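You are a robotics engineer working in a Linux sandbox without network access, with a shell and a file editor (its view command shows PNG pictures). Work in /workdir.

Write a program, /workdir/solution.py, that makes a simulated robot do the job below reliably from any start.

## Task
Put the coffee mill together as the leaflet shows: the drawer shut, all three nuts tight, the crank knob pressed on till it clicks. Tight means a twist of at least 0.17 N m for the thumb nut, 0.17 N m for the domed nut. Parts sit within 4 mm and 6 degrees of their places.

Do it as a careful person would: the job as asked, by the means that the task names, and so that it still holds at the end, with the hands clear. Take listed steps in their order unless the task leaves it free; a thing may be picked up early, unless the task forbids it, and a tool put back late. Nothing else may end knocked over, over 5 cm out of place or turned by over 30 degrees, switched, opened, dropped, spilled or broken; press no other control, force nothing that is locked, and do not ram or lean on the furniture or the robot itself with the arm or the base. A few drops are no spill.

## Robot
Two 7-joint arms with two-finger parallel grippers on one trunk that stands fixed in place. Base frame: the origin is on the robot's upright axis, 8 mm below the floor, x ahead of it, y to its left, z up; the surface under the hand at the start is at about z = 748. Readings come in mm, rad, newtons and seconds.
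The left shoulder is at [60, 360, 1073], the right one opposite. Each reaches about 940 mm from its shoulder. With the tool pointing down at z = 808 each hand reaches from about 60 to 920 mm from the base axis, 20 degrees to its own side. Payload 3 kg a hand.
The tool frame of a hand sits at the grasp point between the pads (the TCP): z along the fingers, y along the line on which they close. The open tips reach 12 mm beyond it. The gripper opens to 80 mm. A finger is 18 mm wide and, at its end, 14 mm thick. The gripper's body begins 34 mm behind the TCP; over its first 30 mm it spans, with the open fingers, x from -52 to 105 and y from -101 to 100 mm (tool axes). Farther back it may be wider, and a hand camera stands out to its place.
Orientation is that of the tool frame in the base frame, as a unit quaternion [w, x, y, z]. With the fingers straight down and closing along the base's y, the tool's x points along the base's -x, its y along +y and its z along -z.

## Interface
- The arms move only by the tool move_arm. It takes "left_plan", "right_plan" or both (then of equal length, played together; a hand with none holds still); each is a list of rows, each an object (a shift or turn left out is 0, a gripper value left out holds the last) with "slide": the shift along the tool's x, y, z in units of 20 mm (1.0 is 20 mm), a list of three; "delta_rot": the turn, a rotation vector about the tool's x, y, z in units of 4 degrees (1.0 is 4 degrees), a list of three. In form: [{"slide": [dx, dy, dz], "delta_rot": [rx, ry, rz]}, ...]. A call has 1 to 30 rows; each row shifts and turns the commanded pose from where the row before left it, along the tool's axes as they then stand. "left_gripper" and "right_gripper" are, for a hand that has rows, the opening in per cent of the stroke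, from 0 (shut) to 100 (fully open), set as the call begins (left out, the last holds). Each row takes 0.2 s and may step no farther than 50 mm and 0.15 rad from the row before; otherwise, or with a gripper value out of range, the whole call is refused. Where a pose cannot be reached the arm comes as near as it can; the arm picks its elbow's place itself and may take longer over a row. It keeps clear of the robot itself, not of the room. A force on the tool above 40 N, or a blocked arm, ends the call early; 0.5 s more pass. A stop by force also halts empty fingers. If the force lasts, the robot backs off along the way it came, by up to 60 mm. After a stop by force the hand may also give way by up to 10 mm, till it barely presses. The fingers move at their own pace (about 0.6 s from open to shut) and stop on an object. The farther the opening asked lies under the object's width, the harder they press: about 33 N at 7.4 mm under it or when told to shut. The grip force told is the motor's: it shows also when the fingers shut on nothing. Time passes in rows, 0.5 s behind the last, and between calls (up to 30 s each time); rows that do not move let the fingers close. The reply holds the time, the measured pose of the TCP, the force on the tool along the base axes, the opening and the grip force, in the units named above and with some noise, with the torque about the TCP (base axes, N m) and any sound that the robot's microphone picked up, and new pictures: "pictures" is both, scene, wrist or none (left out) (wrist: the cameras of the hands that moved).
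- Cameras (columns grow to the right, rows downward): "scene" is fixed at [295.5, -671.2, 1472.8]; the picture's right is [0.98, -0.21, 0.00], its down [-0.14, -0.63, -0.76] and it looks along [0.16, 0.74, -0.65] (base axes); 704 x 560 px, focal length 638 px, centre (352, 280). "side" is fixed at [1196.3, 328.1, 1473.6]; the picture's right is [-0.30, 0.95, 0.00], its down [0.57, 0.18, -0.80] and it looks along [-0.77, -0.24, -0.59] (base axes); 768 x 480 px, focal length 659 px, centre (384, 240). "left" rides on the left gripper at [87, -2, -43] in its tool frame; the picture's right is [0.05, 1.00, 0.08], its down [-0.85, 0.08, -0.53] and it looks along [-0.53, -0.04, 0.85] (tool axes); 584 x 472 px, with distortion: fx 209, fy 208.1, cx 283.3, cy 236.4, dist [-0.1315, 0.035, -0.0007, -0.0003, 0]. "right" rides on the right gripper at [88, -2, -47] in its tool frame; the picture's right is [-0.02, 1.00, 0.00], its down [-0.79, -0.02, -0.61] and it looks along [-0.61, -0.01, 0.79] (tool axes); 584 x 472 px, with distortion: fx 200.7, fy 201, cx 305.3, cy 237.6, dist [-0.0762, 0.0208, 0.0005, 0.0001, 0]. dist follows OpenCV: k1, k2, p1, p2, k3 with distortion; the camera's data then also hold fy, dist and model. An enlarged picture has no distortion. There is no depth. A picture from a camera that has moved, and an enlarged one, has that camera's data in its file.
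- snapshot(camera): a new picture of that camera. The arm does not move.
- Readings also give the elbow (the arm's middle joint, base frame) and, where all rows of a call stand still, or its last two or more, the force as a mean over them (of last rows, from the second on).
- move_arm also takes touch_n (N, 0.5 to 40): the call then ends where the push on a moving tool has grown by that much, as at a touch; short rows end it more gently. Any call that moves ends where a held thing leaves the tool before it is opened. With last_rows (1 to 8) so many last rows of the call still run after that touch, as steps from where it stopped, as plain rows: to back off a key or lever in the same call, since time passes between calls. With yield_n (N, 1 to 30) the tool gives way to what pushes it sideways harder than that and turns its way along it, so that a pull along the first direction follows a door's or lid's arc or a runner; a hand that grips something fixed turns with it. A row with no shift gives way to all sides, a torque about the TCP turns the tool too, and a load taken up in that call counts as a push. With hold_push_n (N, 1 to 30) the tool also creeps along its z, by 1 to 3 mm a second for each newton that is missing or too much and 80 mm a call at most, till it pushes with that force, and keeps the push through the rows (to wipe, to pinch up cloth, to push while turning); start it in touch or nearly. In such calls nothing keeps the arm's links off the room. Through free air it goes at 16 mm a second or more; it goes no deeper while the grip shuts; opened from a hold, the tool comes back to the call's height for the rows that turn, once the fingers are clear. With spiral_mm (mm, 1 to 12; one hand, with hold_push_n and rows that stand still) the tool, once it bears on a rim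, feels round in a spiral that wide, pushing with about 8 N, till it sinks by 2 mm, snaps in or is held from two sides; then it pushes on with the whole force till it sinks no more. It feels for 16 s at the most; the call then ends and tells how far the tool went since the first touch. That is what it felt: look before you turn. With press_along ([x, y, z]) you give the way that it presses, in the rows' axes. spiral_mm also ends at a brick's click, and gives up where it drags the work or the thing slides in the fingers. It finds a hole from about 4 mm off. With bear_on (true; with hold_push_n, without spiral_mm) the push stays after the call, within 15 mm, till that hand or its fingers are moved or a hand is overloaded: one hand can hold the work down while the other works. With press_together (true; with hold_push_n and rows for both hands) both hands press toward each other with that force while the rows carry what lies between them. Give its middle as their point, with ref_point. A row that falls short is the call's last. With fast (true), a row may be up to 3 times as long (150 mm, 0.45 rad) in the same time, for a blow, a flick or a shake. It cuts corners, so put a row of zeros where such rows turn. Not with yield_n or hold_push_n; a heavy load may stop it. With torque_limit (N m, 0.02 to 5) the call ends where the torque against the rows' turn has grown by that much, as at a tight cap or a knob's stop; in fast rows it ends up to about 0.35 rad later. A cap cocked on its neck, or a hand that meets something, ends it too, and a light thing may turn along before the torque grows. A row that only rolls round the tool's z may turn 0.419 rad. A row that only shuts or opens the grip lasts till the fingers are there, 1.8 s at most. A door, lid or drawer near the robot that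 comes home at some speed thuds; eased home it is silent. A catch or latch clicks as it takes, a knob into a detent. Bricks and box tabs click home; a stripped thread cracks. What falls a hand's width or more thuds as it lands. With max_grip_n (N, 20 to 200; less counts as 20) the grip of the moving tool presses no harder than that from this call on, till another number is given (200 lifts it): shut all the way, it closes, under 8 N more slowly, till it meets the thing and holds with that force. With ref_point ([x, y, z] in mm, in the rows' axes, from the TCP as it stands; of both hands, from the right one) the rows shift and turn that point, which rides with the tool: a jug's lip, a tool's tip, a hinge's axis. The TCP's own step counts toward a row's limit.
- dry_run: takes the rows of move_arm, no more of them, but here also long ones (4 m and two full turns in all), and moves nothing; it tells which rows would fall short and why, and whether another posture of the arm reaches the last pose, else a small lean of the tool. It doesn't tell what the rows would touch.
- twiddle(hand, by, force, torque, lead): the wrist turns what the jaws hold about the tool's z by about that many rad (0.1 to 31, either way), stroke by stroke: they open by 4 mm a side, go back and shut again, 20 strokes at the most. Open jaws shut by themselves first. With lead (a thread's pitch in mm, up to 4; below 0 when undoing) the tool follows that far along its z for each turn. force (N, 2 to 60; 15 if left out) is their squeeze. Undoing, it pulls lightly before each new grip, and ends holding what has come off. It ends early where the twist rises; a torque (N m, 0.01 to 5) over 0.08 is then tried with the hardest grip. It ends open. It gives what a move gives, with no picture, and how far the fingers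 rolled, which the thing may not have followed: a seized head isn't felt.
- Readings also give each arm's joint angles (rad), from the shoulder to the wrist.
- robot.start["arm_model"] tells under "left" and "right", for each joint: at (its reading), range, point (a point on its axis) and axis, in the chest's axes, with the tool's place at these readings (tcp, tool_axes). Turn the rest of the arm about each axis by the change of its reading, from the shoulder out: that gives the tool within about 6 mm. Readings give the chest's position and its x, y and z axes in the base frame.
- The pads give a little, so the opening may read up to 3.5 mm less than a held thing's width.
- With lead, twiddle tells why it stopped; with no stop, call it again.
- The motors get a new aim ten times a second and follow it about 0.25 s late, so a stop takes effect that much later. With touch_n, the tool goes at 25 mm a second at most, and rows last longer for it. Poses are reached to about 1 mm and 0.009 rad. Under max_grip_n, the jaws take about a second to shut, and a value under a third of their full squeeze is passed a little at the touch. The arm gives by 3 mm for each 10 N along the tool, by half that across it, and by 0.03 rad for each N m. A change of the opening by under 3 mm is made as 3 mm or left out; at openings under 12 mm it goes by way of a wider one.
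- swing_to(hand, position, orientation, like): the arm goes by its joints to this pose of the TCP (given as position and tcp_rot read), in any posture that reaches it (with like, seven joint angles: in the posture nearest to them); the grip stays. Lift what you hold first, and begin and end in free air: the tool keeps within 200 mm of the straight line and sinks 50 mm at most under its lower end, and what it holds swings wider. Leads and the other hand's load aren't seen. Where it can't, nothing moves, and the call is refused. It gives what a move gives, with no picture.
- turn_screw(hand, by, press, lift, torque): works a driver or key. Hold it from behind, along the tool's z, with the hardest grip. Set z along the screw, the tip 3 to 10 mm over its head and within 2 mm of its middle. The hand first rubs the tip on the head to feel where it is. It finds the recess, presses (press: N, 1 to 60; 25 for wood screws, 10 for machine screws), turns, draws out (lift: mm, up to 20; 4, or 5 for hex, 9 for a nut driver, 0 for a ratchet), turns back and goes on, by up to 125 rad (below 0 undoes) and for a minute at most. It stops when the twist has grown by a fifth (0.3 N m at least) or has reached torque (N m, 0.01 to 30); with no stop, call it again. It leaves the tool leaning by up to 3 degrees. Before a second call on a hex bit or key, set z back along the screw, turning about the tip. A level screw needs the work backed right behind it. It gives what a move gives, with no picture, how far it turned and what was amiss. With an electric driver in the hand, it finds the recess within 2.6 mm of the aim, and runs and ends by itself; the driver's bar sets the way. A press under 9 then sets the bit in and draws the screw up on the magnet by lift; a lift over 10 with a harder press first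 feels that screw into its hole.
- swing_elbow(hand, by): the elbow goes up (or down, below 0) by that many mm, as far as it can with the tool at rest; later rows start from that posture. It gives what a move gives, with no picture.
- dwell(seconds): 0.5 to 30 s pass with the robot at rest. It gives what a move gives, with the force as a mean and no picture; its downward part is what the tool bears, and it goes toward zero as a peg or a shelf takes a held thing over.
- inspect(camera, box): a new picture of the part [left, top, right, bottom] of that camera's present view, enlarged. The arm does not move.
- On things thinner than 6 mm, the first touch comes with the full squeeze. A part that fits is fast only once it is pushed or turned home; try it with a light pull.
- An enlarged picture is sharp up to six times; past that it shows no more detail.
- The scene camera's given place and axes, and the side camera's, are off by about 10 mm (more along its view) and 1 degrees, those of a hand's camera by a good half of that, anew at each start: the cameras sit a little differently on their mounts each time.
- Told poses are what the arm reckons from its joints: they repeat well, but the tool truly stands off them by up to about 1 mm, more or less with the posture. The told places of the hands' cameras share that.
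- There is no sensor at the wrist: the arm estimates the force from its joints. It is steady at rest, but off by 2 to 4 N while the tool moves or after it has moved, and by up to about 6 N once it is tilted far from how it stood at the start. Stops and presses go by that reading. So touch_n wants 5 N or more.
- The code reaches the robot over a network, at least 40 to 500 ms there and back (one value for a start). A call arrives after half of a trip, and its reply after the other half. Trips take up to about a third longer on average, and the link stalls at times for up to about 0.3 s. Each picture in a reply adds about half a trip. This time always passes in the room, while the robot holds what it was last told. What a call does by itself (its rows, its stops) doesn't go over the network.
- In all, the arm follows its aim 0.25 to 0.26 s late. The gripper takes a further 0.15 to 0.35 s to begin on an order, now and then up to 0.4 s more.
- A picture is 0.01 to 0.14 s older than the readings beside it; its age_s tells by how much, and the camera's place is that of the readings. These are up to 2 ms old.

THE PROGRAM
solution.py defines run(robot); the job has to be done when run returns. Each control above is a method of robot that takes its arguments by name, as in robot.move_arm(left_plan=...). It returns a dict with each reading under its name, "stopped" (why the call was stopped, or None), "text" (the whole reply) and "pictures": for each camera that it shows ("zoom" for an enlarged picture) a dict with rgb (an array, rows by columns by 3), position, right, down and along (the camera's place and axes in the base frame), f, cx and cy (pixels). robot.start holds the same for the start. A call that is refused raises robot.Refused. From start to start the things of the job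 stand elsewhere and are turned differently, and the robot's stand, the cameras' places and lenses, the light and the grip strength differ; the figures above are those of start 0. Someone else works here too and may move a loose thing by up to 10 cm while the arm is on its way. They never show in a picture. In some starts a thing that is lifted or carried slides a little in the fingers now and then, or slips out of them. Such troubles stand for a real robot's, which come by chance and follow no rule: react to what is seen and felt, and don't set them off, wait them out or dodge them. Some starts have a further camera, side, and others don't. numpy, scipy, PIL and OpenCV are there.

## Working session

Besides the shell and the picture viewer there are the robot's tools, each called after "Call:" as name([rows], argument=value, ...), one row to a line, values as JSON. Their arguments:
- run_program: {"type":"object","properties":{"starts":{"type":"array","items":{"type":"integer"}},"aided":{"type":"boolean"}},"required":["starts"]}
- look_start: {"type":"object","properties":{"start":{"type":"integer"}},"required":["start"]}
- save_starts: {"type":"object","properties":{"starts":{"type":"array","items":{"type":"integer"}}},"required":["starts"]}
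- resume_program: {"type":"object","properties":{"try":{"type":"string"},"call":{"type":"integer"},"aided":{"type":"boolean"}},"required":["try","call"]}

Start 0 reads:
t: 0.0
left_position: [440.1, 298.5, 1126.6]
left_tcp_rot: [0.0, 0.0, 1.0, -0.001]
left_ft_force: [0.0, 0.0, 0.0]
left_torque: [0.0, 0.0, 0.0]
left_grip_width: 80.0
left_finger_force: 0.0
left_joint angles: [0.072, -0.545, 0.077, 2.459, 0.044, 1.225, 0.122]
left_elbow: [-33.1, 360.0, 1386.1]
right_position: [571.3, -141.8, 1095.5]
right_tcp_rot: [0.0, 0.0, 1.0, 0.0]
right_ft_force: [0.0, 0.0, 0.0]
right_torque: [0.0, 0.0, 0.0]
right_grip_width: 80.0
right_finger_force: 0.1
right_joint angles: [0.335, 0.007, 0.068, 1.995, 0.0, 1.14, 0.403]
right_elbow: [138.0, -326.8, 1387.9]
chest position: [-0.1, 0.1, 1072.9]
chest axes: [[1.0, 0.0, 0.0], [0.0, 1.0, 0.0], [0.0, 0.0, 1.0]]
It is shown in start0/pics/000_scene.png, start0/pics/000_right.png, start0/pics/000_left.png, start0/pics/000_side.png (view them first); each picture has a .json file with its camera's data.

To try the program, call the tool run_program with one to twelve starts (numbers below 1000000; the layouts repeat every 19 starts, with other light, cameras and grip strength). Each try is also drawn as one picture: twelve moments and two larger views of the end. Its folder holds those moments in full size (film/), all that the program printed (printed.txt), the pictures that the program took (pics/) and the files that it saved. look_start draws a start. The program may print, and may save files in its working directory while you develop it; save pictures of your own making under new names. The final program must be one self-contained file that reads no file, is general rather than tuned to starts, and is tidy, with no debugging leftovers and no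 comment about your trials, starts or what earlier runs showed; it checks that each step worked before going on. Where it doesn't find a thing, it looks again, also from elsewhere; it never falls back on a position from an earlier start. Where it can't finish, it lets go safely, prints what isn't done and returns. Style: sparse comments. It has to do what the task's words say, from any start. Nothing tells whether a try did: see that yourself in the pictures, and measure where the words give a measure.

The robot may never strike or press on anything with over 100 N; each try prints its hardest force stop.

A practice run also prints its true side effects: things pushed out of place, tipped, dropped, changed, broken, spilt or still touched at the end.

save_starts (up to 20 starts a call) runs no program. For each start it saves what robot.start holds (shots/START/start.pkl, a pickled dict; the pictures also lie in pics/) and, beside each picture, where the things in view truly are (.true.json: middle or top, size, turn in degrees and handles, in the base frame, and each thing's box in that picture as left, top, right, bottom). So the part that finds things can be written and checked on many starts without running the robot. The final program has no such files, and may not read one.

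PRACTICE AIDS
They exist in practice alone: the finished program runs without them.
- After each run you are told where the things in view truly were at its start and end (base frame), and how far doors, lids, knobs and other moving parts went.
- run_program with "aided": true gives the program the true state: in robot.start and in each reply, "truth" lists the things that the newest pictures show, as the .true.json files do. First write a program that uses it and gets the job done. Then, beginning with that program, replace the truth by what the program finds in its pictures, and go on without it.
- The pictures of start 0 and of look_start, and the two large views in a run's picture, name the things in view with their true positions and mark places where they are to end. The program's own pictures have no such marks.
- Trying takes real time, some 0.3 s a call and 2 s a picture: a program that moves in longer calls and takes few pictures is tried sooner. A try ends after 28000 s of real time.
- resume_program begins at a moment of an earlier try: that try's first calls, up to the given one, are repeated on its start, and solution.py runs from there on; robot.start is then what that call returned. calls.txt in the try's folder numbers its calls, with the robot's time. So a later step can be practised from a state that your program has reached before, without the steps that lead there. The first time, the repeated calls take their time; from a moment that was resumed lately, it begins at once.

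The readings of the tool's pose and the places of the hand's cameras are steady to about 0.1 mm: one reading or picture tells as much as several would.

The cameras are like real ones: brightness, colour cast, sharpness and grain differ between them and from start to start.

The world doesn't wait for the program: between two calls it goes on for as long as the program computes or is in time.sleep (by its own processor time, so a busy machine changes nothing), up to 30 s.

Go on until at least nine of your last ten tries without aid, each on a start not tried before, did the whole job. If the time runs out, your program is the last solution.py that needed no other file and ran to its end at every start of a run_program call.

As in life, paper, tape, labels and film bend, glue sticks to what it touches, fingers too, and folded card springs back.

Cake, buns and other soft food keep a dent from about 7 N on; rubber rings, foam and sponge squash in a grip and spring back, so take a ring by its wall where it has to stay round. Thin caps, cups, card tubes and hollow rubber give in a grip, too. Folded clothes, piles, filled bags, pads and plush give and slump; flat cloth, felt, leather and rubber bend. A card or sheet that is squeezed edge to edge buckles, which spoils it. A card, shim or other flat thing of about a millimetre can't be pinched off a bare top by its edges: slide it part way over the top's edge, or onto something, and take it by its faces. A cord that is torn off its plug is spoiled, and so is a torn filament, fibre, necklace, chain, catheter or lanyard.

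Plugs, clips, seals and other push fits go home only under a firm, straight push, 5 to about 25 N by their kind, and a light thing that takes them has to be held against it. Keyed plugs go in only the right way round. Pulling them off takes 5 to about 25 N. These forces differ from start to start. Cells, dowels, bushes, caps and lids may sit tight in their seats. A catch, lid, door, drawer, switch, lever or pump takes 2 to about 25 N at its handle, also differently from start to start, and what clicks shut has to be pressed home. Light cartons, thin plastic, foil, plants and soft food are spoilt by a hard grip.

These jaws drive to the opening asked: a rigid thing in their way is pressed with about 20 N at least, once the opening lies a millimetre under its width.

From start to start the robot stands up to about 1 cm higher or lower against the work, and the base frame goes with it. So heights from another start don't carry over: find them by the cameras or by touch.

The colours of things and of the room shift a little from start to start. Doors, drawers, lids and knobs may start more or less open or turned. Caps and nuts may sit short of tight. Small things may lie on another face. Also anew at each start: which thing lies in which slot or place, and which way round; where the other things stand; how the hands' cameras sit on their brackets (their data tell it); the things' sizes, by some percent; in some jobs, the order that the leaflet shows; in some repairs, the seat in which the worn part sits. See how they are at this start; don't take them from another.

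```bash
cd /workdir; ls -laR . | head -50; cat start0/pics/*.json; nproc; free -g; python3 -c "import cv2, scipy, numpy; print(cv2.__version__, scipy.__version__, numpy.__version__)"
```

```text
.:
total 16
drwxr-xr-x  4 agent agent 4096 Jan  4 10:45 .
drwxr-xr-x 22 root  root  4096 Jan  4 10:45 ..
drwxr-xr-x  2 agent agent 4096 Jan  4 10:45 pics
drwxr-xr-x  3 agent agent 4096 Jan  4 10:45 start0

./pics:
total 8
drwxr-xr-x 2 agent agent 4096 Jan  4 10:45 .
drwxr-xr-x 4 agent agent 4096 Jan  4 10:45 ..

./start0:
total 12
drwxr-xr-x 3 agent agent 4096 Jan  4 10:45 .
drwxr-xr-x 4 agent agent 4096 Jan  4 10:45 ..
drwxr-xr-x 2 agent agent 4096 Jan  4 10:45 pics

./start0/pics:
total 1804
drwxr-xr-x 2 agent agent   4096 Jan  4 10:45 .
drwxr-xr-x 3 agent agent   4096 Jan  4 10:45 ..
-rw-r--r-- 1 agent agent    277 Jan  1  1970 000_left.json
-rw-r--r-- 1 agent agent 376390 Jan  1  1970 000_left.png
-rw-r--r-- 1 agent agent    276 Jan  1  1970 000_right.json
-rw-r--r-- 1 agent agent 340037 Jan  1  1970 000_right.png
-rw-r--r-- 1 agent agent    195 Jan  1  1970 000_scene.json
-rw-r--r-- 1 agent agent 593965 Jan  1  1970 000_scene.png
-rw-r--r-- 1 agent agent    194 Jan  1  1970 000_side.json
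-rw-r--r-- 1 agent agent 500361 Jan  1  1970 000_side.png
{"position": [354.1, 296.9, 1169.3], "right": [-0.0481, 0.9958, -0.0784], "down": [0.8467, 0.0824, 0.5256], "along": [0.5298, -0.0412, -0.8471], "f": 209.0, "cx": 283.3, "cy": 236.4, "fy": 208.1, "dist": [-0.1315, 0.035, -0.0007, -0.0003, 0], "model": "radial", "age_s": 0.039}{"position": [484.8, -143.0, 1142.4], "right": [0.0225, 0.9997, 0.0024], "down": [0.7914, -0.0194, 0.6111], "along": [0.6109, -0.0118, -0.7916], "f": 200.7, "cx": 305.3, "cy": 237.6, "fy": 201.0, "dist": [-0.0762, 0.0208, 0.0005, 0.0001, 0], "model": "radial", "age_s": 0.039}{"position": [295.5, -671.2, 1472.8], "right": [0.9772, -0.2122, 0.0], "down": [-0.1378, -0.6348, -0.7603], "along": [0.1613, 0.743, -0.6496], "f": 638.3, "cx": 352.0, "cy": 280.0, "age_s": 0.04}{"position": [1196.3, 328.1, 1473.6], "right": [-0.2972, 0.9548, 0.0], "down": [0.5677, 0.1767, -0.804], "along": [-0.7677, -0.239, -0.5946], "f": 659.4, "cx": 384.0, "cy": 240.0, "age_s": 0.03}2
               total        used        free      shared  buff/cache   available
Mem:               3           0           3           0           0           3
Swap:              0           0           0
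4.12.0 1.16.1 2.3.5
```

View /workdir/start0/pics/000_scene.png

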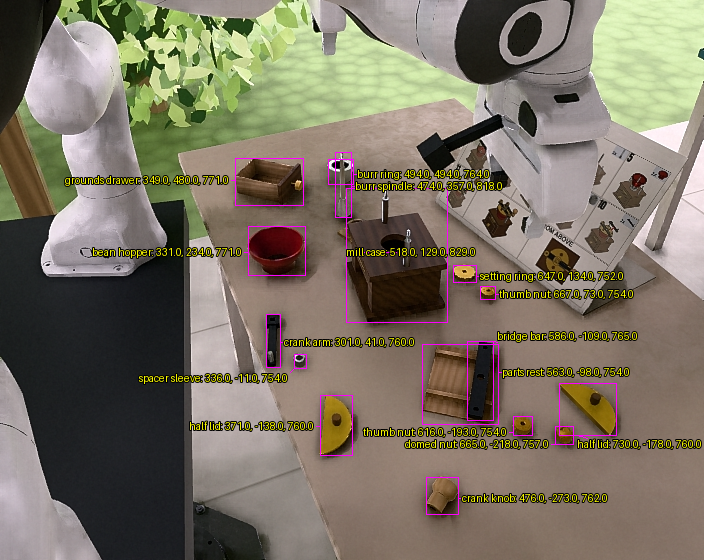

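View /workdir/start0/pics/000_right.png

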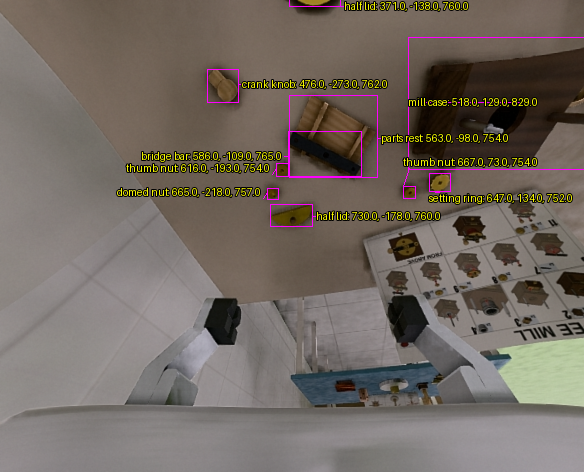

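View /workdir/start0/pics/000_left.png

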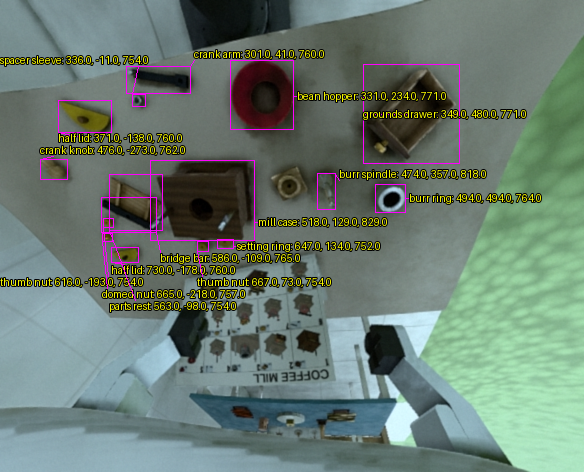

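View /workdir/start0/pics/000_side.png

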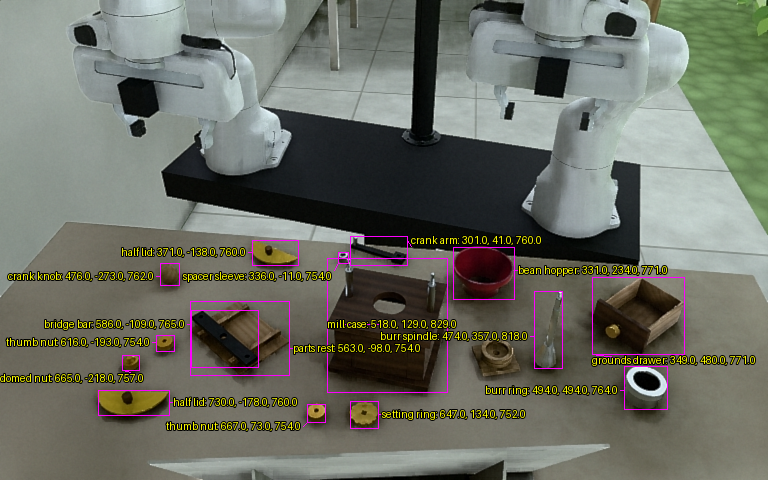

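Call:
save_starts(starts=[0,1,2,3,4,5,6,7,8,9,10,11,12,13,14,15,16,17,18,19])

```text
shots/0: start.pkl, pics/000_scene.true.json, pics/000_right.true.json, pics/000_left.true.json, pics/000_side.true.json
shots/1: start.pkl, pics/000_scene.true.json, pics/000_right.true.json, pics/000_left.true.json, pics/000_side.true.json
shots/2: start.pkl, pics/000_scene.true.json, pics/000_right.true.json, pics/000_left.true.json, pics/000_side.true.json
shots/3: start.pkl, pics/000_scene.true.json, pics/000_right.true.json, pics/000_left.true.json, pics/000_side.true.json
shots/4: start.pkl, pics/000_scene.true.json, pics/000_right.true.json, pics/000_left.true.json, pics/000_side.true.json
shots/5: start.pkl, pics/000_scene.true.json, pics/000_right.true.json, pics/000_left.true.json, pics/000_side.true.json
shots/6: start.pkl, pics/000_scene.true.json, pics/000_right.true.json, pics/000_left.true.json, pics/000_side.true.json
shots/7: start.pkl, pics/000_scene.true.json, pics/000_right.true.json, pics/000_left.true.json, pics/000_side.true.json
shots/8: start.pkl, pics/000_scene.true.json, pics/000_right.true.json, pics/000_left.true.json, pics/000_side.true.json
shots/9: start.pkl, 
shots/10: start.pkl, pics/000_scene.true.json, pics/000_right.true.json, pics/000_left.true.json, pics/000_side.true.json
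shots/11: start.pkl, pics/000_scene.true.json, pics/000_right.true.json, pics/000_left.true.json, pics/000_side.true.json
shots/12: start.pkl, pics/000_scene.true.json, pics/000_right.true.json, pics/000_left.true.json, pics/000_side.true.json
shots/13: start.pkl, 
shots/14: start.pkl, pics/000_scene.true.json, pics/000_right.true.json, pics/000_left.true.json, pics/000_side.true.json
shots/15: start.pkl, pics/000_scene.true.json, pics/000_right.true.json, pics/000_left.true.json, pics/000_side.true.json
shots/16: start.pkl, pics/000_scene.true.json, pics/000_right.true.json, pics/000_left.true.json, pics/000_side.true.json
shots/17: start.pkl, pics/000_scene.true.json, pics/000_right.true.json, pics/000_left.true.json, pics/000_side.true.json
shots/18: start.pkl, pics/000_scene.true.json, pics/000_right.true.json, pics/000_left.true.json, pics/000_side.true.json
shots/19: start.pkl, pics/000_scene.true.json, pics/000_right.true.json, pics/000_left.true.json, pics/000_side.true.json
```

```bash
cd /workdir; ls shots/0 shots/0/pics shots/9 shots/9/pics shots/13/pics; cat shots/0/pics/000_scene.true.json; echo; python3 -c "
import pickle
s=pickle.load(open('shots/0/start.pkl','rb'))
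for k,v in s.items():
    if k=='pictures':
        for c,p in v.items(): print(c,{a:(b.shape if a=='rgb' else b) for a,b in p.items()})
    else: print(k,repr(v))
s=pickle.load(open('shots/9/start.pkl','rb'))
print(s)
"
```

```text
shots/0:
pics
start.pkl

shots/0/pics:
000_left.json
000_left.png
000_left.true.json
000_right.json
000_right.png
000_right.true.json
000_scene.json
000_scene.png
000_scene.true.json
000_side.json
000_side.png
000_side.true.json

shots/13/pics:
000_left.json
000_left.png
000_right.json
000_right.png
000_scene.json
000_scene.png
000_side.json
000_side.png

shots/9:
pics
start.pkl

shots/9/pics:
000_left.json
000_left.png
000_right.json
000_right.png
000_scene.json
000_scene.png
000_side.json
000_side.png
{"time_s": 0.0, "things": [{"name": "mill case", "centre": [518.0, 129.0, 829.0], "size": [149.0, 134.0, 162.0], "yaw": -87.0, "tilt": 0, "foot_top_z": [748.0, 910.0], "box": [346, 188, 447, 322]}, {"name": "grounds drawer", "centre": [349.0, 480.0, 771.0], "size": [92.0, 130.0, 47.0], "yaw": 56.0, "tilt": 0, "foot_top_z": [748.0, 795.0], "box": [235, 158, 303, 205]}, {"name": "burr ring", "centre": [494.0, 494.0, 764.0], "size": [53.0, 53.0, 32.0], "yaw": -21.0, "tilt": 0, "foot_top_z": [748.0, 780.0], "box": [328, 159, 353, 184]}, {"name": "burr spindle", "centre": [474.0, 357.0, 818.0], "size": [31.0, 31.0, 140.0], "yaw": 75.0, "tilt": 0, "foot_top_z": [748.0, 888.0], "box": [335, 152, 351, 217]}, {"name": "bean hopper", "centre": [331.0, 234.0, 771.0], "size": [101.0, 101.0, 47.0], "yaw": -78.0, "tilt": 0, "foot_top_z": [748.0, 795.0], "box": [248, 226, 305, 275]}, {"name": "bridge bar", "centre": [586.0, -109.0, 765.0], "size": [141.0, 21.0, 8.0], "yaw": -116.0, "tilt": 0, "foot_top_z": [761.0, 768.0], "box": [467, 341, 493, 420]}, {"name":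 "half lid", "centre": [371.0, -138.0, 760.0], "size": [99.0, 40.0, 24.0], "yaw": -104.0, "tilt": 0, "foot_top_z": [748.0, 772.0], "box": [320, 395, 352, 455]}, {"name": "half lid", "centre": [730.0, -178.0, 760.0], "size": [99.0, 40.0, 24.0], "yaw": -74.0, "tilt": 0, "foot_top_z": [748.0, 772.0], "box": [559, 383, 616, 435]}, {"name": "spacer sleeve", "centre": [336.0, -11.0, 754.0], "size": [17.0, 17.0, 13.0], "yaw": 142.0, "tilt": 0, "foot_top_z": [748.0, 761.0], "box": [294, 354, 306, 368]}, {"name": "setting ring", "centre": [647.0, 134.0, 752.0], "size": [37.0, 37.0, 8.0], "yaw": -1.0, "tilt": 0, "foot_top_z": [748.0, 756.0], "box": [453, 265, 476, 282]}, {"name": "crank arm", "centre": [301.0, 41.0, 760.0], "size": [104.0, 21.0, 25.0], "yaw": -98.0, "tilt": 0, "foot_top_z": [748.0, 773.0], "box": [266, 314, 280, 367]}, {"name": "thumb nut", "centre": [667.0, 73.0, 754.0], "size": [23.0, 22.0, 13.0], "yaw": 68.0, "tilt": 0, "foot_top_z": [748.0, 761.0], "box": [480, 286, 495, 299]}, {"name": "thumb nut", "centre": [616.0, -193.0, 754.0], "size": [23.0, 22.0, 13.0], "yaw": 39.0, "tilt": 0, "foot_top_z": [748.0, 761.0], "box": [513, 416, 532, 435]}, {"name": "domed nut", "centre": [665.0, -218.0, 757.0], "size": [21.0, 20.0, 19.0], "yaw": 74.0, "tilt": 0, "foot_top_z": [748.0, 766.0], "box": [555, 426, 573, 444]}, {"name": "crank knob", "centre": [476.0, -273.0, 762.0], "size": [31.0, 31.0, 40.0], "yaw": -137.0, "tilt": 79, "foot_top_z": [743.0, 781.0], "box": [426, 477, 458, 514]}, {"name": "parts rest", "centre": [563.0, -98.0, 754.0], "size": [131.0, 92.0, 13.0], "yaw": -116.0, "tilt": 0, "foot_top_z": [748.0, 761.0], "box": [422, 344, 498, 424]}]}
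stopped None
text 't: 0.0\nleft_position: [440.1, 298.5, 1126.6]\nleft_tcp_rot: [0.0, 0.0, 1.0, -0.001]\nleft_ft_force: [0.0, 0.0, 0.0]\nleft_torque: [0.0, 0.0, 0.0]\nleft_grip_width: 80.0\nleft_finger_force: 0.0\nleft_joint angles: [0.072, -0.545, 0.077, 2.459, 0.044, 1.225, 0.122]\nleft_elbow: [-33.1, 360.0, 1386.1]\nright_position: [571.3, -141.8, 1095.5]\nright_tcp_rot: [0.0, 0.0, 1.0, 0.0]\nright_ft_force: [0.0, 0.0, 0.0]\nright_torque: [0.0, 0.0, 0.0]\nright_grip_width: 80.0\nright_finger_force: 0.1\nright_joint angles: [0.335, 0.007, 0.068, 1.995, 0.0, 1.14, 0.403]\nright_elbow: [138.0, -326.8, 1387.9]\nchest position: [-0.1, 0.1, 1072.9]\nchest axes: [[1.0, 0.0, 0.0], [0.0, 1.0, 0.0], [0.0, 0.0, 1.0]]'
t 0.0
left_position [440.1, 298.5, 1126.6]
left_tcp_rot [0.0, 0.0, 1.0, -0.001]
left_ft_force [0.0, 0.0, 0.0]
left_torque [0.0, 0.0, 0.0]
left_grip_width 80.0
left_finger_force 0.0
left_joint angles [0.072, -0.545, 0.077, 2.459, 0.044, 1.225, 0.122]
left_elbow [-33.1, 360.0, 1386.1]
right_position [571.3, -141.8, 1095.5]
right_tcp_rot [0.0, 0.0, 1.0, 0.0]
right_ft_force [0.0, 0.0, 0.0]
right_torque [0.0, 0.0, 0.0]
right_grip_width 80.0
right_finger_force 0.1
right_joint angles [0.335, 0.007, 0.068, 1.995, 0.0, 1.14, 0.403]
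right_elbow [138.0, -326.8, 1387.9]
chest position [-0.1, 0.1, 1072.9]
chest axes [[1.0, 0.0, 0.0], [0.0, 1.0, 0.0], [0.0, 0.0, 1.0]]
scene {'position': array([ 295.5, -671.2, 1472.8]), 'right': array([ 0.9772, -0.2122,  0.    ]), 'down': array([-0.1378, -0.6348, -0.7603]), 'along': array([ 0.1613,  0.743 , -0.6496]), 'f': 638.3, 'cx': 352.0, 'cy': 280.0, 'age_s': 0.04, 'rgb': (560, 704, 3)}
right {'position': array([ 484.8, -143. , 1142.4]), 'right': array([0.0225, 0.9997, 0.0024]), 'down': array([ 0.7914, -0.0194,  0.6111]), 'along': array([ 0.6109, -0.0118, -0.7916]), 'f': 200.7, 'cx': 305.3, 'cy': 237.6, 'fy': 201.0, 'dist': array([-0.0762,  0.0208,  0.0005,  0.0001,  0.    ]), 'model': 'radial', 'age_s': 0.039, 'rgb': (472, 584, 3)}
left {'position': array([ 354.1,  296.9, 1169.3]), 'right': array([-0.0481,  0.9958, -0.0784]), 'down': array([0.8467, 0.0824, 0.5256]), 'along': array([ 0.5298, -0.0412, -0.8471]), 'f': 209.0, 'cx': 283.3, 'cy': 236.4, 'fy': 208.1, 'dist': array([-0.1315,  0.035 , -0.0007, -0.0003,  0.    ]), 'model': 'radial', 'age_s': 0.039, 'rgb': (472, 584, 3)}
side {'position': array([1196.3,  328.1, 1473.6]), 'right': array([-0.2972,  0.9548,  0.    ]), 'down': array([ 0.5677,  0.1767, -0.804 ]), 'along': array([-0.7677, -0.239 , -0.5946]), 'f': 659.4, 'cx': 384.0, 'cy': 240.0, 'age_s': 0.03, 'rgb': (480, 768, 3)}
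arm_model {'left': {'at': [0.07086, -0.54384, 0.07662, 2.4583, 0.04311, 1.22609, 0.12235], 'range': [[-2.86234, 2.86234], [-1.72788, 1.72788], [-2.86234, 2.86234], [0.10472, 3.03687], [-2.86234, 2.86234], [-0.57596, 3.12414], [-3.64774, 2.07694]], 'point': [[60.0, 360.0, 0.0], [60.0, 360.0, 0.0], [-103.1, 371.6, 270.4], [-33.3, 360.3, 313.0], [352.6, 309.4, 260.8], [352.6, 309.4, 260.8], [440.0, 298.6, 153.8]], 'axis': [[0.0, 0.0, -1.0], [0.0708, 0.9975, 0.0], [0.5161, -0.0366, -0.8557], [0.1359, 0.9899, 0.0396], [-0.9341, 0.1148, 0.338], [0.1216, 0.9926, -0.001], [0.0001, 0.001, 1.0]], 'slides': [False, False, False, False, False, False, False], 'tcp': [439.9, 298.5, 53.8], 'tool_axes': [[-1.0, -0.0005, 0.0001], [-0.0005, 1.0, -0.001], [-0.0001, -0.001, -1.0]]}, 'right': {'at': [0.33493, 0.0075, 0.06877, 1.99561, -0.00052, 1.139, 0.40404], 'range': [[-2.86234, 2.86234], [-1.72788, 1.72788], [-2.86234, 2.86234], [0.10472, 3.03687], [-2.86234, 2.86234], [-0.57596, 3.12414], [-3.64774, 2.07694]], 'point': [[60.0, -360.0, 0.0], [60.0, -360.0, 0.0], [62.2, -359.2, 316.0], [138.1, -326.8, 315.4], [490.5, -176.2, 229.5], [490.5, -176.2, 229.5], [571.4, -141.6, 122.4]], 'axis': [[0.0, 0.0, 1.0], [-0.3287, 0.9444, 0.0], [0.007, 0.0024, 1.0], [-0.3928, 0.9196, 0.0005], [0.835, 0.3569, -0.4188], [-0.393, 0.9195, 0.0001], [-0.0004, 0.0, -1.0]], 'slides': [False, False, False, False, False, False, False], 'tcp': [571.4, -141.6, 22.4], 'tool_axes': [[-1.0, 0.0001, 0.0004], [0.0001, 1.0, 0.0], [-0.0004, 0.0, -1.0]]}}
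{'stopped': None, 'text': 't: 0.0\nleft_position: [583.6, 142.0, 1059.1]\nleft_tcp_rot: [0.0, -0.001, 1.0, -0.001]\nleft_ft_force: [0.0, 0.0, 0.0]\nleft_torque: [0.0, 0.0, 0.0]\nleft_grip_width: 80.2\nleft_finger_force: 0.1\nleft_joint angles: [0.314, 0.068, 0.082, 2.014, -0.005, 1.058, 0.4]\nleft_elbow: [157.1, 322.0, 1382.9]\nright_position: [521.3, -329.5, 1064.2]\nright_tcp_rot: [0.0, 0.0, 1.0, 0.0]\nright_ft_force: [0.0, 0.0, 0.0]\nright_torque: [0.0, 0.0, 0.0]\nright_grip_width: 80.2\nright_finger_force: 0.0\nright_joint angles: [-0.023, -0.248, 0.086, 2.361, 0.024, 1.028, 0.047]\nright_elbow: [62.9, -353.0, 1400.0]\nchest position: [-0.0, -0.1, 1073.2]\nchest axes: [[1.0, 0.0001, 0.0], [-0.0001, 1.0, 0.0], [0.0, 0.0, 1.0]]', 't': 0.0, 'left_position': [583.6, 142.0, 1059.1], 'left_tcp_rot': [0.0, -0.001, 1.0, -0.001], 'left_ft_force': [0.0, 0.0, 0.0], 'left_torque': [0.0, 0.0, 0.0], 'left_grip_width': 80.2, 'left_finger_force': 0.1, 'left_joint angles': [0.314, 0.068, 0.082, 2.014, -0.005, 1.058, 0.4], 'left_elbow': [157.1, 322.0, 1382.9], 'right_position': [521.3, -329.5, 1064.2], 'right_tcp_rot': [0.0, 0.0, 1.0, 0.0], 'right_ft_force': [0.0, 0.0, 0.0], 'right_torque': [0.0, 0.0, 0.0], 'right_grip_width': 80.2, 'right_finger_force': 0.0, 'right_joint angles': [-0.023, -0.248, 0.086, 2.361, 0.024, 1.028, 0.047], 'right_elbow': [62.9, -353.0, 1400.0], 'chest position': [-0.0, -0.1, 1073.2], 'chest axes': [[1.0, 0.0001, 0.0], [-0.0001, 1.0, 0.0], [0.0, 0.0, 1.0]], 'pictures': {'scene': {'position': array([ 468.8,  704.4, 1500.9]), 'right': array([-0.9994, -0.0346,  0.    ]), 'down': array([-0.0256,  0.7374, -0.675 ]), 'along': array([ 0.0234, -0.6746, -0.7378]), 'f': 612.6, 'cx': 352.0, 'cy': 280.0, 'age_s': 0.039, 'rgb': array([[[223, 212, 189],
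        [206, 195, 172],
        [207, 198, 176],
        ...,
        [199, 185, 161],
        [197, 182, 159],
        [198, 184, 159]],

       [[208, 199, 176],
        [209, 199, 176],
        [208, 199, 176],
        ...,
        [197, 185, 159],
        [194, 181, 156],
        [194, 180, 156]],

       [[209, 201, 178],
        [211, 201, 178],
        [210, 200, 177],
        ...,
        [195, 183, 159],
        [194, 181, 157],
        [196, 181, 158]],

       ...,

       [[211, 198, 164],
        [209, 197, 162],
        [213, 202, 167],
        ...,
        [ 17,  15,  10],
        [ 83,  80,  74],
        [126, 124, 116]],

       [[210, 199, 165],
        [210, 198, 164],
        [213, 201, 167],
        ...,
        [ 16,  15,  11],
        [ 14,  13,   8],
        [ 19,  18,  11]],

       [[217, 203, 168],
        [213, 200, 167],
        [213, 200, 166],
        ...,
        [ 22,  23,  18],
        [ 21,  22,  16],
        [ 15,  16,   9]]], shape=(560, 704, 3), dtype=uint8)}, 'right': {'position': array([ 436.7, -334.6, 1106.8]), 'right': array([0.013 , 0.9994, 0.0323]), 'down': array([ 0.8325, -0.0287,  0.5533]), 'along': array([ 0.554 ,  0.0198, -0.8324]), 'f': 232.4, 'cx': 274.5, 'cy': 234.4, 'fy': 232.2, 'dist': array([-0.1091,  0.0483, -0.0012,  0.0012,  0.    ]), 'model': 'radial', 'age_s': 0.04, 'rgb': array([[[157, 155, 141],
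        [151, 147, 134],
        [153, 149, 134],
        ...,
        [104, 101,  83],
        [103,  98,  80],
        [ 99,  95,  77]],

       [[152, 145, 133],
        [150, 144, 131],
        [152, 147, 135],
        ...,
        [105, 100,  85],
        [106, 101,  85],
        [110, 104,  88]],

       [[156, 149, 137],
        [152, 148, 133],
        [154, 148, 134],
        ...,
        [110, 106,  90],
        [117, 109,  95],
        [126, 118, 103]],

       ...,

       [[222, 217, 214],
        [221, 217, 212],
        [224, 218, 214],
        ...,
        [142, 143, 130],
        [143, 143, 132],
        [145, 144, 135]],

       [[221, 215, 212],
        [222, 216, 212],
        [222, 217, 214],
        ...,
        [139, 136, 123],
        [138, 137, 125],
        [140, 138, 128]],

       [[219, 215, 211],
        [219, 213, 209],
        [221, 215, 212],
        ...,
        [130, 125, 115],
        [128, 126, 116],
        [130, 126, 117]]], shape=(472, 584, 3), dtype=uint8)}, 'left': {'position': array([ 493.5,  141.7, 1104. ]), 'right': array([0.063 , 0.9974, 0.033 ]), 'down': array([ 0.8444, -0.0709,  0.5311]), 'along': array([ 0.5321, -0.0056, -0.8467]), 'f': 229.7, 'cx': 297.1, 'cy': 228.2, 'fy': 230.3, 'dist': array([-0.0704,  0.0458,  0.0015, -0.0017,  0.    ]), 'model': 'radial', 'age_s': 0.024, 'rgb': array([[[148, 107,  19],
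        [148, 106,  18],
        [146, 104,  17],
        ...,
        [158, 158, 124],
        [162, 159, 127],
        [157, 157, 125]],

       [[143, 101,  15],
        [143, 103,  16],
        [145, 105,  17],
        ...,
        [158, 159, 123],
        [160, 159, 126],
        [159, 160, 126]],

       [[139,  99,  13],
        [141, 102,  16],
        [143, 106,  18],
        ...,
        [160, 160, 126],
        [159, 160, 125],
        [161, 162, 127]],

       ...,

       [[185, 187, 160],
        [181, 183, 156],
        [182, 184, 157],
        ...,
        [173, 185, 163],
        [172, 183, 160],
        [171, 182, 159]],

       [[181, 184, 156],
        [179, 181, 155],
        [181, 183, 155],
        ...,
        [171, 183, 160],
        [169, 181, 157],
        [172, 184, 161]],

       [[181, 181, 155],
        [180, 180, 153],
        [179, 181, 153],
        ...,
        [170, 183, 159],
        [169, 180, 158],
        [171, 182, 162]]], shape=(472, 584, 3), dtype=uint8)}, 'side': {'position': array([ 969.8, -556.9, 1501.3]), 'right': array([0.7782, 0.628 , 0.    ]), 'down': array([ 0.4493, -0.5567, -0.6988]), 'along': array([-0.4389,  0.5438, -0.7153]), 'f': 543.1, 'cx': 384.0, 'cy': 240.0, 'age_s': 0.036, 'rgb': array([[[152, 151, 148],
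        [150, 149, 144],
        [149, 144, 142],
        ...,
        [205, 219, 145],
        [226, 234, 165],
        [226, 233, 169]],

       [[149, 148, 144],
        [147, 145, 141],
        [147, 144, 142],
        ...,
        [205, 220, 146],
        [209, 222, 155],
        [114, 126,  66]],

       [[148, 145, 142],
        [150, 147, 145],
        [150, 148, 146],
        ...,
        [211, 226, 153],
        [189, 206, 136],
        [ 66,  81,  20]],

       ...,

       [[167, 163, 165],
        [168, 163, 164],
        [167, 161, 162],
        ...,
        [202, 199, 199],
        [203, 200, 201],
        [201, 200, 200]],

       [[164, 162, 163],
        [167, 165, 163],
        [169, 164, 164],
        ...,
        [205, 202, 203],
        [204, 201, 205],
        [203, 201, 201]],

       [[165, 162, 164],
        [165, 161, 161],
        [168, 162, 163],
        ...,
        [209, 207, 208],
        [210, 206, 210],
        [203, 200, 199]]], shape=(480, 768, 3), dtype=uint8)}}, 'arm_model': {'left': {'at': [0.31398, 0.06894, 0.08168, 2.01481, -0.00524, 1.05767, 0.4002], 'range': [[-2.86234, 2.86234], [-1.72788, 1.72788], [-2.86234, 2.86234], [0.10472, 3.03687], [-2.86234, 2.86234], [-0.57596, 3.12414], [-3.64774, 2.07694]], 'point': [[60.0, 360.0, 0.0], [60.0, 360.0, 0.0], [80.7, 353.3, 315.3], [156.6, 321.5, 309.6], [502.5, 176.4, 193.1], [502.5, 176.4, 193.1], [583.6, 142.2, 86.2]], 'axis': [[0.0, 0.0, -1.0], [0.3088, 0.9511, 0.0], [-0.0655, 0.0213, -0.9976], [0.3853, 0.9228, -0.0056], [-0.8031, 0.3383, 0.4905], [0.3876, 0.9218, -0.0011], [0.0001, 0.0011, 1.0]], 'slides': [False, False, False, False, False, False, False], 'tcp': [583.6, 142.1, -13.8], 'tool_axes': [[-1.0, -0.0022, 0.0001], [-0.0022, 1.0, -0.0011], [-0.0001, -0.0011, -1.0]]}, 'right':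 {'at': [-0.02286, -0.24731, 0.08482, 2.36126, 0.02461, 1.02713, 0.04677], 'range': [[-2.86234, 2.86234], [-1.72788, 1.72788], [-2.86234, 2.86234], [0.10472, 3.03687], [-2.86234, 2.86234], [-0.57596, 3.12414], [-3.64774, 2.07694]], 'point': [[60.0, -360.0, 0.0], [60.0, -360.0, 0.0], [-17.3, -358.2, 306.4], [62.5, -353.1, 326.5], [433.3, -333.7, 198.4], [433.3, -333.7, 198.4], [521.2, -329.5, 91.3]], 'axis': [[0.0, 0.0, 1.0], [0.0228, 0.9997, 0.0], [-0.2447, 0.0056, 0.9696], [-0.0594, 0.998, -0.0207], [0.8548, 0.0401, -0.5175], [-0.0467, 0.9989, 0.0002], [-0.0003, 0.0002, -1.0]], 'slides': [False, False, False, False, False, False, False], 'tcp': [521.1, -329.5, -8.7], 'tool_axes': [[-1.0, 0.0001, 0.0003], [0.0001, 1.0, 0.0002], [-0.0003, 0.0002, -1.0]]}}}
```

```bash
cd /workdir; mkdir -p v dev; cat > dev/mont.py <<'E'
import sys, cv2, numpy as np
def mont(files, cols, out, w=None):
    ims=[cv2.imread(f) if isinstance(f,str) else f for f in files]
    if w: ims=[cv2.resize(i,(w,int(i.shape[0]*w/i.shape[1])),interpolation=cv2.INTER_AREA if w<i.shape[1] else cv2.INTER_CUBIC) for i in ims]
    H=max(i.shape[0] for i in ims);W=max(i.shape[1] for i in ims)
    rows=(len(ims)+cols-1)//cols
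    M=np.zeros((rows*H,cols*W,3),np.uint8)
    for k,i in enumerate(ims):
        M[k//cols*H:k//cols*H+i.shape[0],k%cols*W:k%cols*W+i.shape[1]]=i
    cv2.imwrite(out,M)
if __name__=='__main__':
    mont(sys.argv[4:],int(sys.argv[2]),sys.argv[1],int(sys.argv[3]) or None)
E
python3 dev/mont.py v/a.png 3 0 shots/{1,2,3,4,5,6}/pics/000_scene.png
python3 - <<'E'
import json,glob,os
for s in range(20):
    T={}
    for f in glob.glob(f'/workdir/shots/{s}/pics/*.true.json'):
        for t in json.load(open(f))['things']:
            T[(t['name'],tuple(t['centre']))]=t
    if s<4:
        print(s)
        for k in sorted(T): t=T[k]; print('  ',t['name'],t['centre'],t['size'],t['yaw'],t['tilt'],t['foot_top_z'],{a:b for a,b in t.items() if a not in('name','centre','size','yaw','tilt','foot_top_z','box')})
    else:
        for k in sorted(T):
            t=T[k]
            if t['name']=='mill case' or t['tilt']>0: print(s,len(T),t['name'],t['centre'],t['size'],t['yaw'],t['tilt'],t['foot_top_z'])
E
```

```text
0
   bean hopper [331.0, 234.0, 771.0] [101.0, 101.0, 47.0] -78.0 0 [748.0, 795.0] {}
   bridge bar [586.0, -109.0, 765.0] [141.0, 21.0, 8.0] -116.0 0 [761.0, 768.0] {}
   burr ring [494.0, 494.0, 764.0] [53.0, 53.0, 32.0] -21.0 0 [748.0, 780.0] {}
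   burr spindle [474.0, 357.0, 818.0] [31.0, 31.0, 140.0] 75.0 0 [748.0, 888.0] {}
   crank arm [301.0, 41.0, 760.0] [104.0, 21.0, 25.0] -98.0 0 [748.0, 773.0] {}
   crank knob [476.0, -273.0, 762.0] [31.0, 31.0, 40.0] -137.0 79 [743.0, 781.0] {}
   domed nut [665.0, -218.0, 757.0] [21.0, 20.0, 19.0] 74.0 0 [748.0, 766.0] {}
   grounds drawer [349.0, 480.0, 771.0] [92.0, 130.0, 47.0] 56.0 0 [748.0, 795.0] {}
   half lid [371.0, -138.0, 760.0] [99.0, 40.0, 24.0] -104.0 0 [748.0, 772.0] {}
   half lid [730.0, -178.0, 760.0] [99.0, 40.0, 24.0] -74.0 0 [748.0, 772.0] {}
   mill case [518.0, 129.0, 829.0] [149.0, 134.0, 162.0] -87.0 0 [748.0, 910.0] {}
   parts rest [563.0, -98.0, 754.0] [131.0, 92.0, 13.0] -116.0 0 [748.0, 761.0] {}
   setting ring [647.0, 134.0, 752.0] [37.0, 37.0, 8.0] -1.0 0 [748.0, 756.0] {}
   spacer sleeve [336.0, -11.0, 754.0] [17.0, 17.0, 13.0] 142.0 0 [748.0, 761.0] {}
   thumb nut [616.0, -193.0, 754.0] [23.0, 22.0, 13.0] 39.0 0 [748.0, 761.0] {}
   thumb nut [667.0, 73.0, 754.0] [23.0, 22.0, 13.0] 68.0 0 [748.0, 761.0] {}
1
   bean hopper [445.0, 126.0, 766.0] [98.0, 98.0, 46.0] -29.0 0 [743.0, 789.0] {}
   bridge bar [718.0, -79.0, 760.0] [137.0, 20.0, 7.0] -87.0 0 [757.0, 764.0] {}
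   burr ring [789.0, 188.0, 759.0] [52.0, 52.0, 31.0] -124.0 0 [743.0, 775.0] {}
   burr spindle [560.0, 317.0, 811.0] [30.0, 30.0, 135.0] 86.0 0 [743.0, 879.0] {}
   crank arm [779.0, -23.0, 755.0] [101.0, 20.0, 24.0] -57.0 0 [743.0, 767.0] {}
   crank knob [457.0, -261.0, 757.0] [30.0, 30.0, 39.0] -90.0 79 [739.0, 775.0] {}
   domed nut [716.0, -251.0, 752.0] [21.0, 20.0, 18.0] -141.0 0 [743.0, 761.0] {}
   grounds drawer [584.0, 478.0, 766.0] [89.0, 126.0, 45.0] -170.0 0 [743.0, 788.0] {}
   half lid [477.0, -8.0, 755.0] [96.0, 38.0, 23.0] 3.0 0 [743.0, 766.0] {}
   half lid [542.0, -227.0, 755.0] [96.0, 38.0, 23.0] 30.0 0 [743.0, 766.0] {}
   mill case [610.0, 125.0, 822.0] [144.0, 129.0, 157.0] -95.0 0 [743.0, 900.0] {}
   parts rest [692.0, -81.0, 750.0] [138.0, 93.0, 14.0] -87.0 0 [743.0, 757.0] {}
   setting ring [461.0, -62.0, 747.0] [36.0, 36.0, 7.0] 29.0 0 [743.0, 751.0] {}
   spacer sleeve [771.0, 118.0, 749.0] [17.0, 17.0, 13.0] -163.0 0 [743.0, 756.0] {}
   thumb nut [426.0, 237.0, 749.0] [23.0, 21.0, 12.0] 125.0 0 [743.0, 756.0] {}
   thumb nut [565.0, -37.0, 749.0] [23.0, 21.0, 12.0] 109.0 0 [743.0, 756.0] {}
2
   bean hopper [303.0, 387.0, 758.0] [105.0, 105.0, 49.0] 23.0 0 [733.0, 782.0] {}
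   bridge bar [615.0, -17.0, 751.0] [147.0, 22.0, 8.0] -90.0 0 [747.0, 755.0] {}
   burr ring [619.0, 422.0, 750.0] [55.0, 55.0, 34.0] -173.0 0 [733.0, 767.0] {}
   burr spindle [583.0, 497.0, 806.0] [33.0, 33.0, 145.0] 70.0 0 [733.0, 878.0] {}
   crank arm [606.0, -191.0, 746.0] [108.0, 22.0, 26.0] -116.0 0 [733.0, 759.0] {}
   crank knob [617.0, 154.0, 748.0] [32.0, 32.0, 42.0] -8.0 79 [728.0, 767.0] {}
   domed nut [363.0, 184.0, 743.0] [22.0, 21.0, 19.0] 23.0 0 [733.0, 753.0] {}
   grounds drawer [388.0, 633.0, 757.0] [95.0, 135.0, 49.0] 137.0 0 [733.0, 782.0] {}
   half lid [350.0, -90.0, 746.0] [103.0, 41.0, 25.0] 45.0 0 [733.0, 758.0] {}
   half lid [422.0, 60.0, 746.0] [103.0, 41.0, 25.0] -24.0 0 [733.0, 758.0] {}
   mill case [587.0, 279.0, 817.0] [154.0, 139.0, 168.0] 17.0 0 [733.0, 902.0] {}
   setting ring [373.0, 276.0, 737.0] [38.0, 38.0, 8.0] -105.0 0 [733.0, 741.0] {}
   spacer sleeve [321.0, 90.0, 740.0] [18.0, 18.0, 13.0] 125.0 0 [733.0, 747.0] {}
   spindle holder [506.0, 453.0, 745.0] [59.0, 59.0, 24.0] -30.0 0 [733.0, 757.0] {}
   thumb nut [324.0, -2.0, 740.0] [24.0, 23.0, 13.0] -59.0 0 [733.0, 747.0] {}
   thumb nut [439.0, 199.0, 740.0] [24.0, 23.0, 13.0] -102.0 0 [733.0, 747.0] {}
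3
   bean hopper [345.0, 489.0, 756.0] [100.0, 100.0, 47.0] 49.0 0 [733.0, 780.0] {}
   bridge bar [607.0, 143.0, 750.0] [140.0, 21.0, 8.0] -83.0 0 [746.0, 754.0] {}
   burr ring [613.0, 344.0, 749.0] [53.0, 53.0, 32.0] -152.0 0 [733.0, 765.0] {}
   burr spindle [615.0, 576.0, 802.0] [31.0, 31.0, 139.0] 170.0 0 [733.0, 872.0] {}
   crank arm [327.0, 319.0, 745.0] [103.0, 21.0, 25.0] 60.0 0 [733.0, 757.0] {}
   crank knob [550.0, 0.0, 747.0] [30.0, 30.0, 40.0] -4.0 79 [728.0, 765.0] {}
   domed nut [357.0, 69.0, 742.0] [21.0, 20.0, 18.0] 177.0 0 [733.0, 751.0] {}
   grounds drawer [272.0, 669.0, 756.0] [91.0, 130.0, 46.0] 169.0 0 [733.0, 779.0] {}
   half lid [423.0, -77.0, 745.0] [99.0, 39.0, 24.0] 4.0 0 [733.0, 756.0] {}
   half lid [552.0, -156.0, 745.0] [99.0, 39.0, 24.0] -99.0 0 [733.0, 756.0] {}
   mill case [460.0, 325.0, 813.0] [148.0, 133.0, 161.0] -102.0 0 [733.0, 894.0] {}
   parts rest [581.0, 140.0, 739.0] [132.0, 93.0, 13.0] -83.0 0 [733.0, 746.0] {}
   setting ring [486.0, 189.0, 737.0] [37.0, 37.0, 8.0] 119.0 0 [733.0, 740.0] {}
   spacer sleeve [733.0, 41.0, 739.0] [17.0, 17.0, 13.0] -136.0 0 [733.0, 746.0] {}
   thumb nut [639.0, -32.0, 739.0] [23.0, 22.0, 13.0] -95.0 0 [733.0, 746.0] {}
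   thumb nut [678.0, 218.0, 739.0] [23.0, 22.0, 13.0] 165.0 0 [733.0, 746.0] {}
4 16 crank knob [526.0, -6.0, 764.0] [32.0, 32.0, 42.0] 50.0 79 [744.0, 783.0]
4 16 mill case [639.0, 319.0, 833.0] [155.0, 139.0, 169.0] 3.0 0 [749.0, 918.0]
5 16 crank knob [766.0, -33.0, 749.0] [32.0, 32.0, 42.0] 119.0 79 [730.0, 769.0]
5 16 mill case [557.0, 62.0, 819.0] [155.0, 139.0, 169.0] 22.0 0 [735.0, 904.0]
6 16 crank arm [504.0, 7.0, 751.0] [108.0, 22.0, 26.0] -109.0 6 [733.0, 770.0]
6 16 crank knob [403.0, -35.0, 747.0] [32.0, 32.0, 42.0] 128.0 79 [728.0, 767.0]
6 16 mill case [712.0, 102.0, 817.0] [155.0, 139.0, 169.0] 135.0 0 [733.0, 902.0]
7 16 crank knob [443.0, -225.0, 750.0] [30.0, 30.0, 40.0] -95.0 79 [731.0, 768.0]
7 16 mill case [615.0, 67.0, 816.0] [148.0, 133.0, 161.0] 161.0 0 [736.0, 897.0]
8 16 crank knob [474.0, -195.0, 746.0] [31.0, 31.0, 41.0] 175.0 79 [727.0, 765.0]
8 16 mill case [712.0, 65.0, 814.0] [151.0, 135.0, 164.0] 97.0 0 [732.0, 896.0]
10 16 crank knob [419.0, 45.0, 753.0] [30.0, 30.0, 39.0] 147.0 79 [735.0, 771.0]
10 16 mill case [610.0, 307.0, 818.0] [145.0, 130.0, 158.0] -96.0 0 [739.0, 897.0]
11 16 crank knob [471.0, -77.0, 752.0] [32.0, 32.0, 42.0] -126.0 79 [733.0, 772.0]
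11 16 mill case [608.0, 129.0, 822.0] [155.0, 139.0, 169.0] -65.0 0 [738.0, 907.0]
12 16 crank knob [431.0, -2.0, 764.0] [31.0, 31.0, 40.0] -79.0 79 [745.0, 783.0]
12 16 mill case [550.0, 185.0, 831.0] [150.0, 134.0, 163.0] -87.0 0 [750.0, 913.0]
12 16 spindle holder [596.0, 384.0, 761.0] [58.0, 58.0, 23.0] 78.0 180 [750.0, 773.0]
14 16 crank knob [777.0, -336.0, 747.0] [32.0, 32.0, 42.0] 62.0 79 [728.0, 767.0]
14 16 mill case [628.0, 105.0, 817.0] [155.0, 139.0, 169.0] 39.0 0 [733.0, 902.0]
15 16 crank knob [348.0, -8.0, 752.0] [30.0, 30.0, 39.0] -47.0 79 [734.0, 771.0]
15 16 mill case [535.0, 180.0, 818.0] [145.0, 130.0, 157.0] -66.0 0 [739.0, 896.0]
16 16 crank knob [659.0, 76.0, 749.0] [31.0, 31.0, 40.0] 12.0 79 [730.0, 768.0]
16 16 mill case [620.0, 184.0, 817.0] [150.0, 135.0, 164.0] -76.0 0 [735.0, 899.0]
17 16 crank knob [356.0, -275.0, 763.0] [32.0, 32.0, 41.0] 115.0 79 [743.0, 782.0]
17 16 mill case [483.0, 63.0, 832.0] [154.0, 138.0, 168.0] -108.0 0 [748.0, 916.0]
17 16 spindle holder [644.0, 266.0, 760.0] [59.0, 59.0, 24.0] -134.0 180 [748.0, 772.0]
18 16 crank knob [332.0, -130.0, 757.0] [30.0, 30.0, 39.0] 171.0 79 [739.0, 776.0]
18 16 mill case [558.0, -43.0, 823.0] [146.0, 131.0, 159.0] -99.0 0 [744.0, 903.0]
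19 16 crank knob [476.0, -273.0, 762.0] [31.0, 31.0, 40.0] -137.0 79 [743.0, 781.0]
19 16 mill case [518.0, 129.0, 829.0] [149.0, 134.0, 162.0] -87.0 0 [748.0, 910.0]
```

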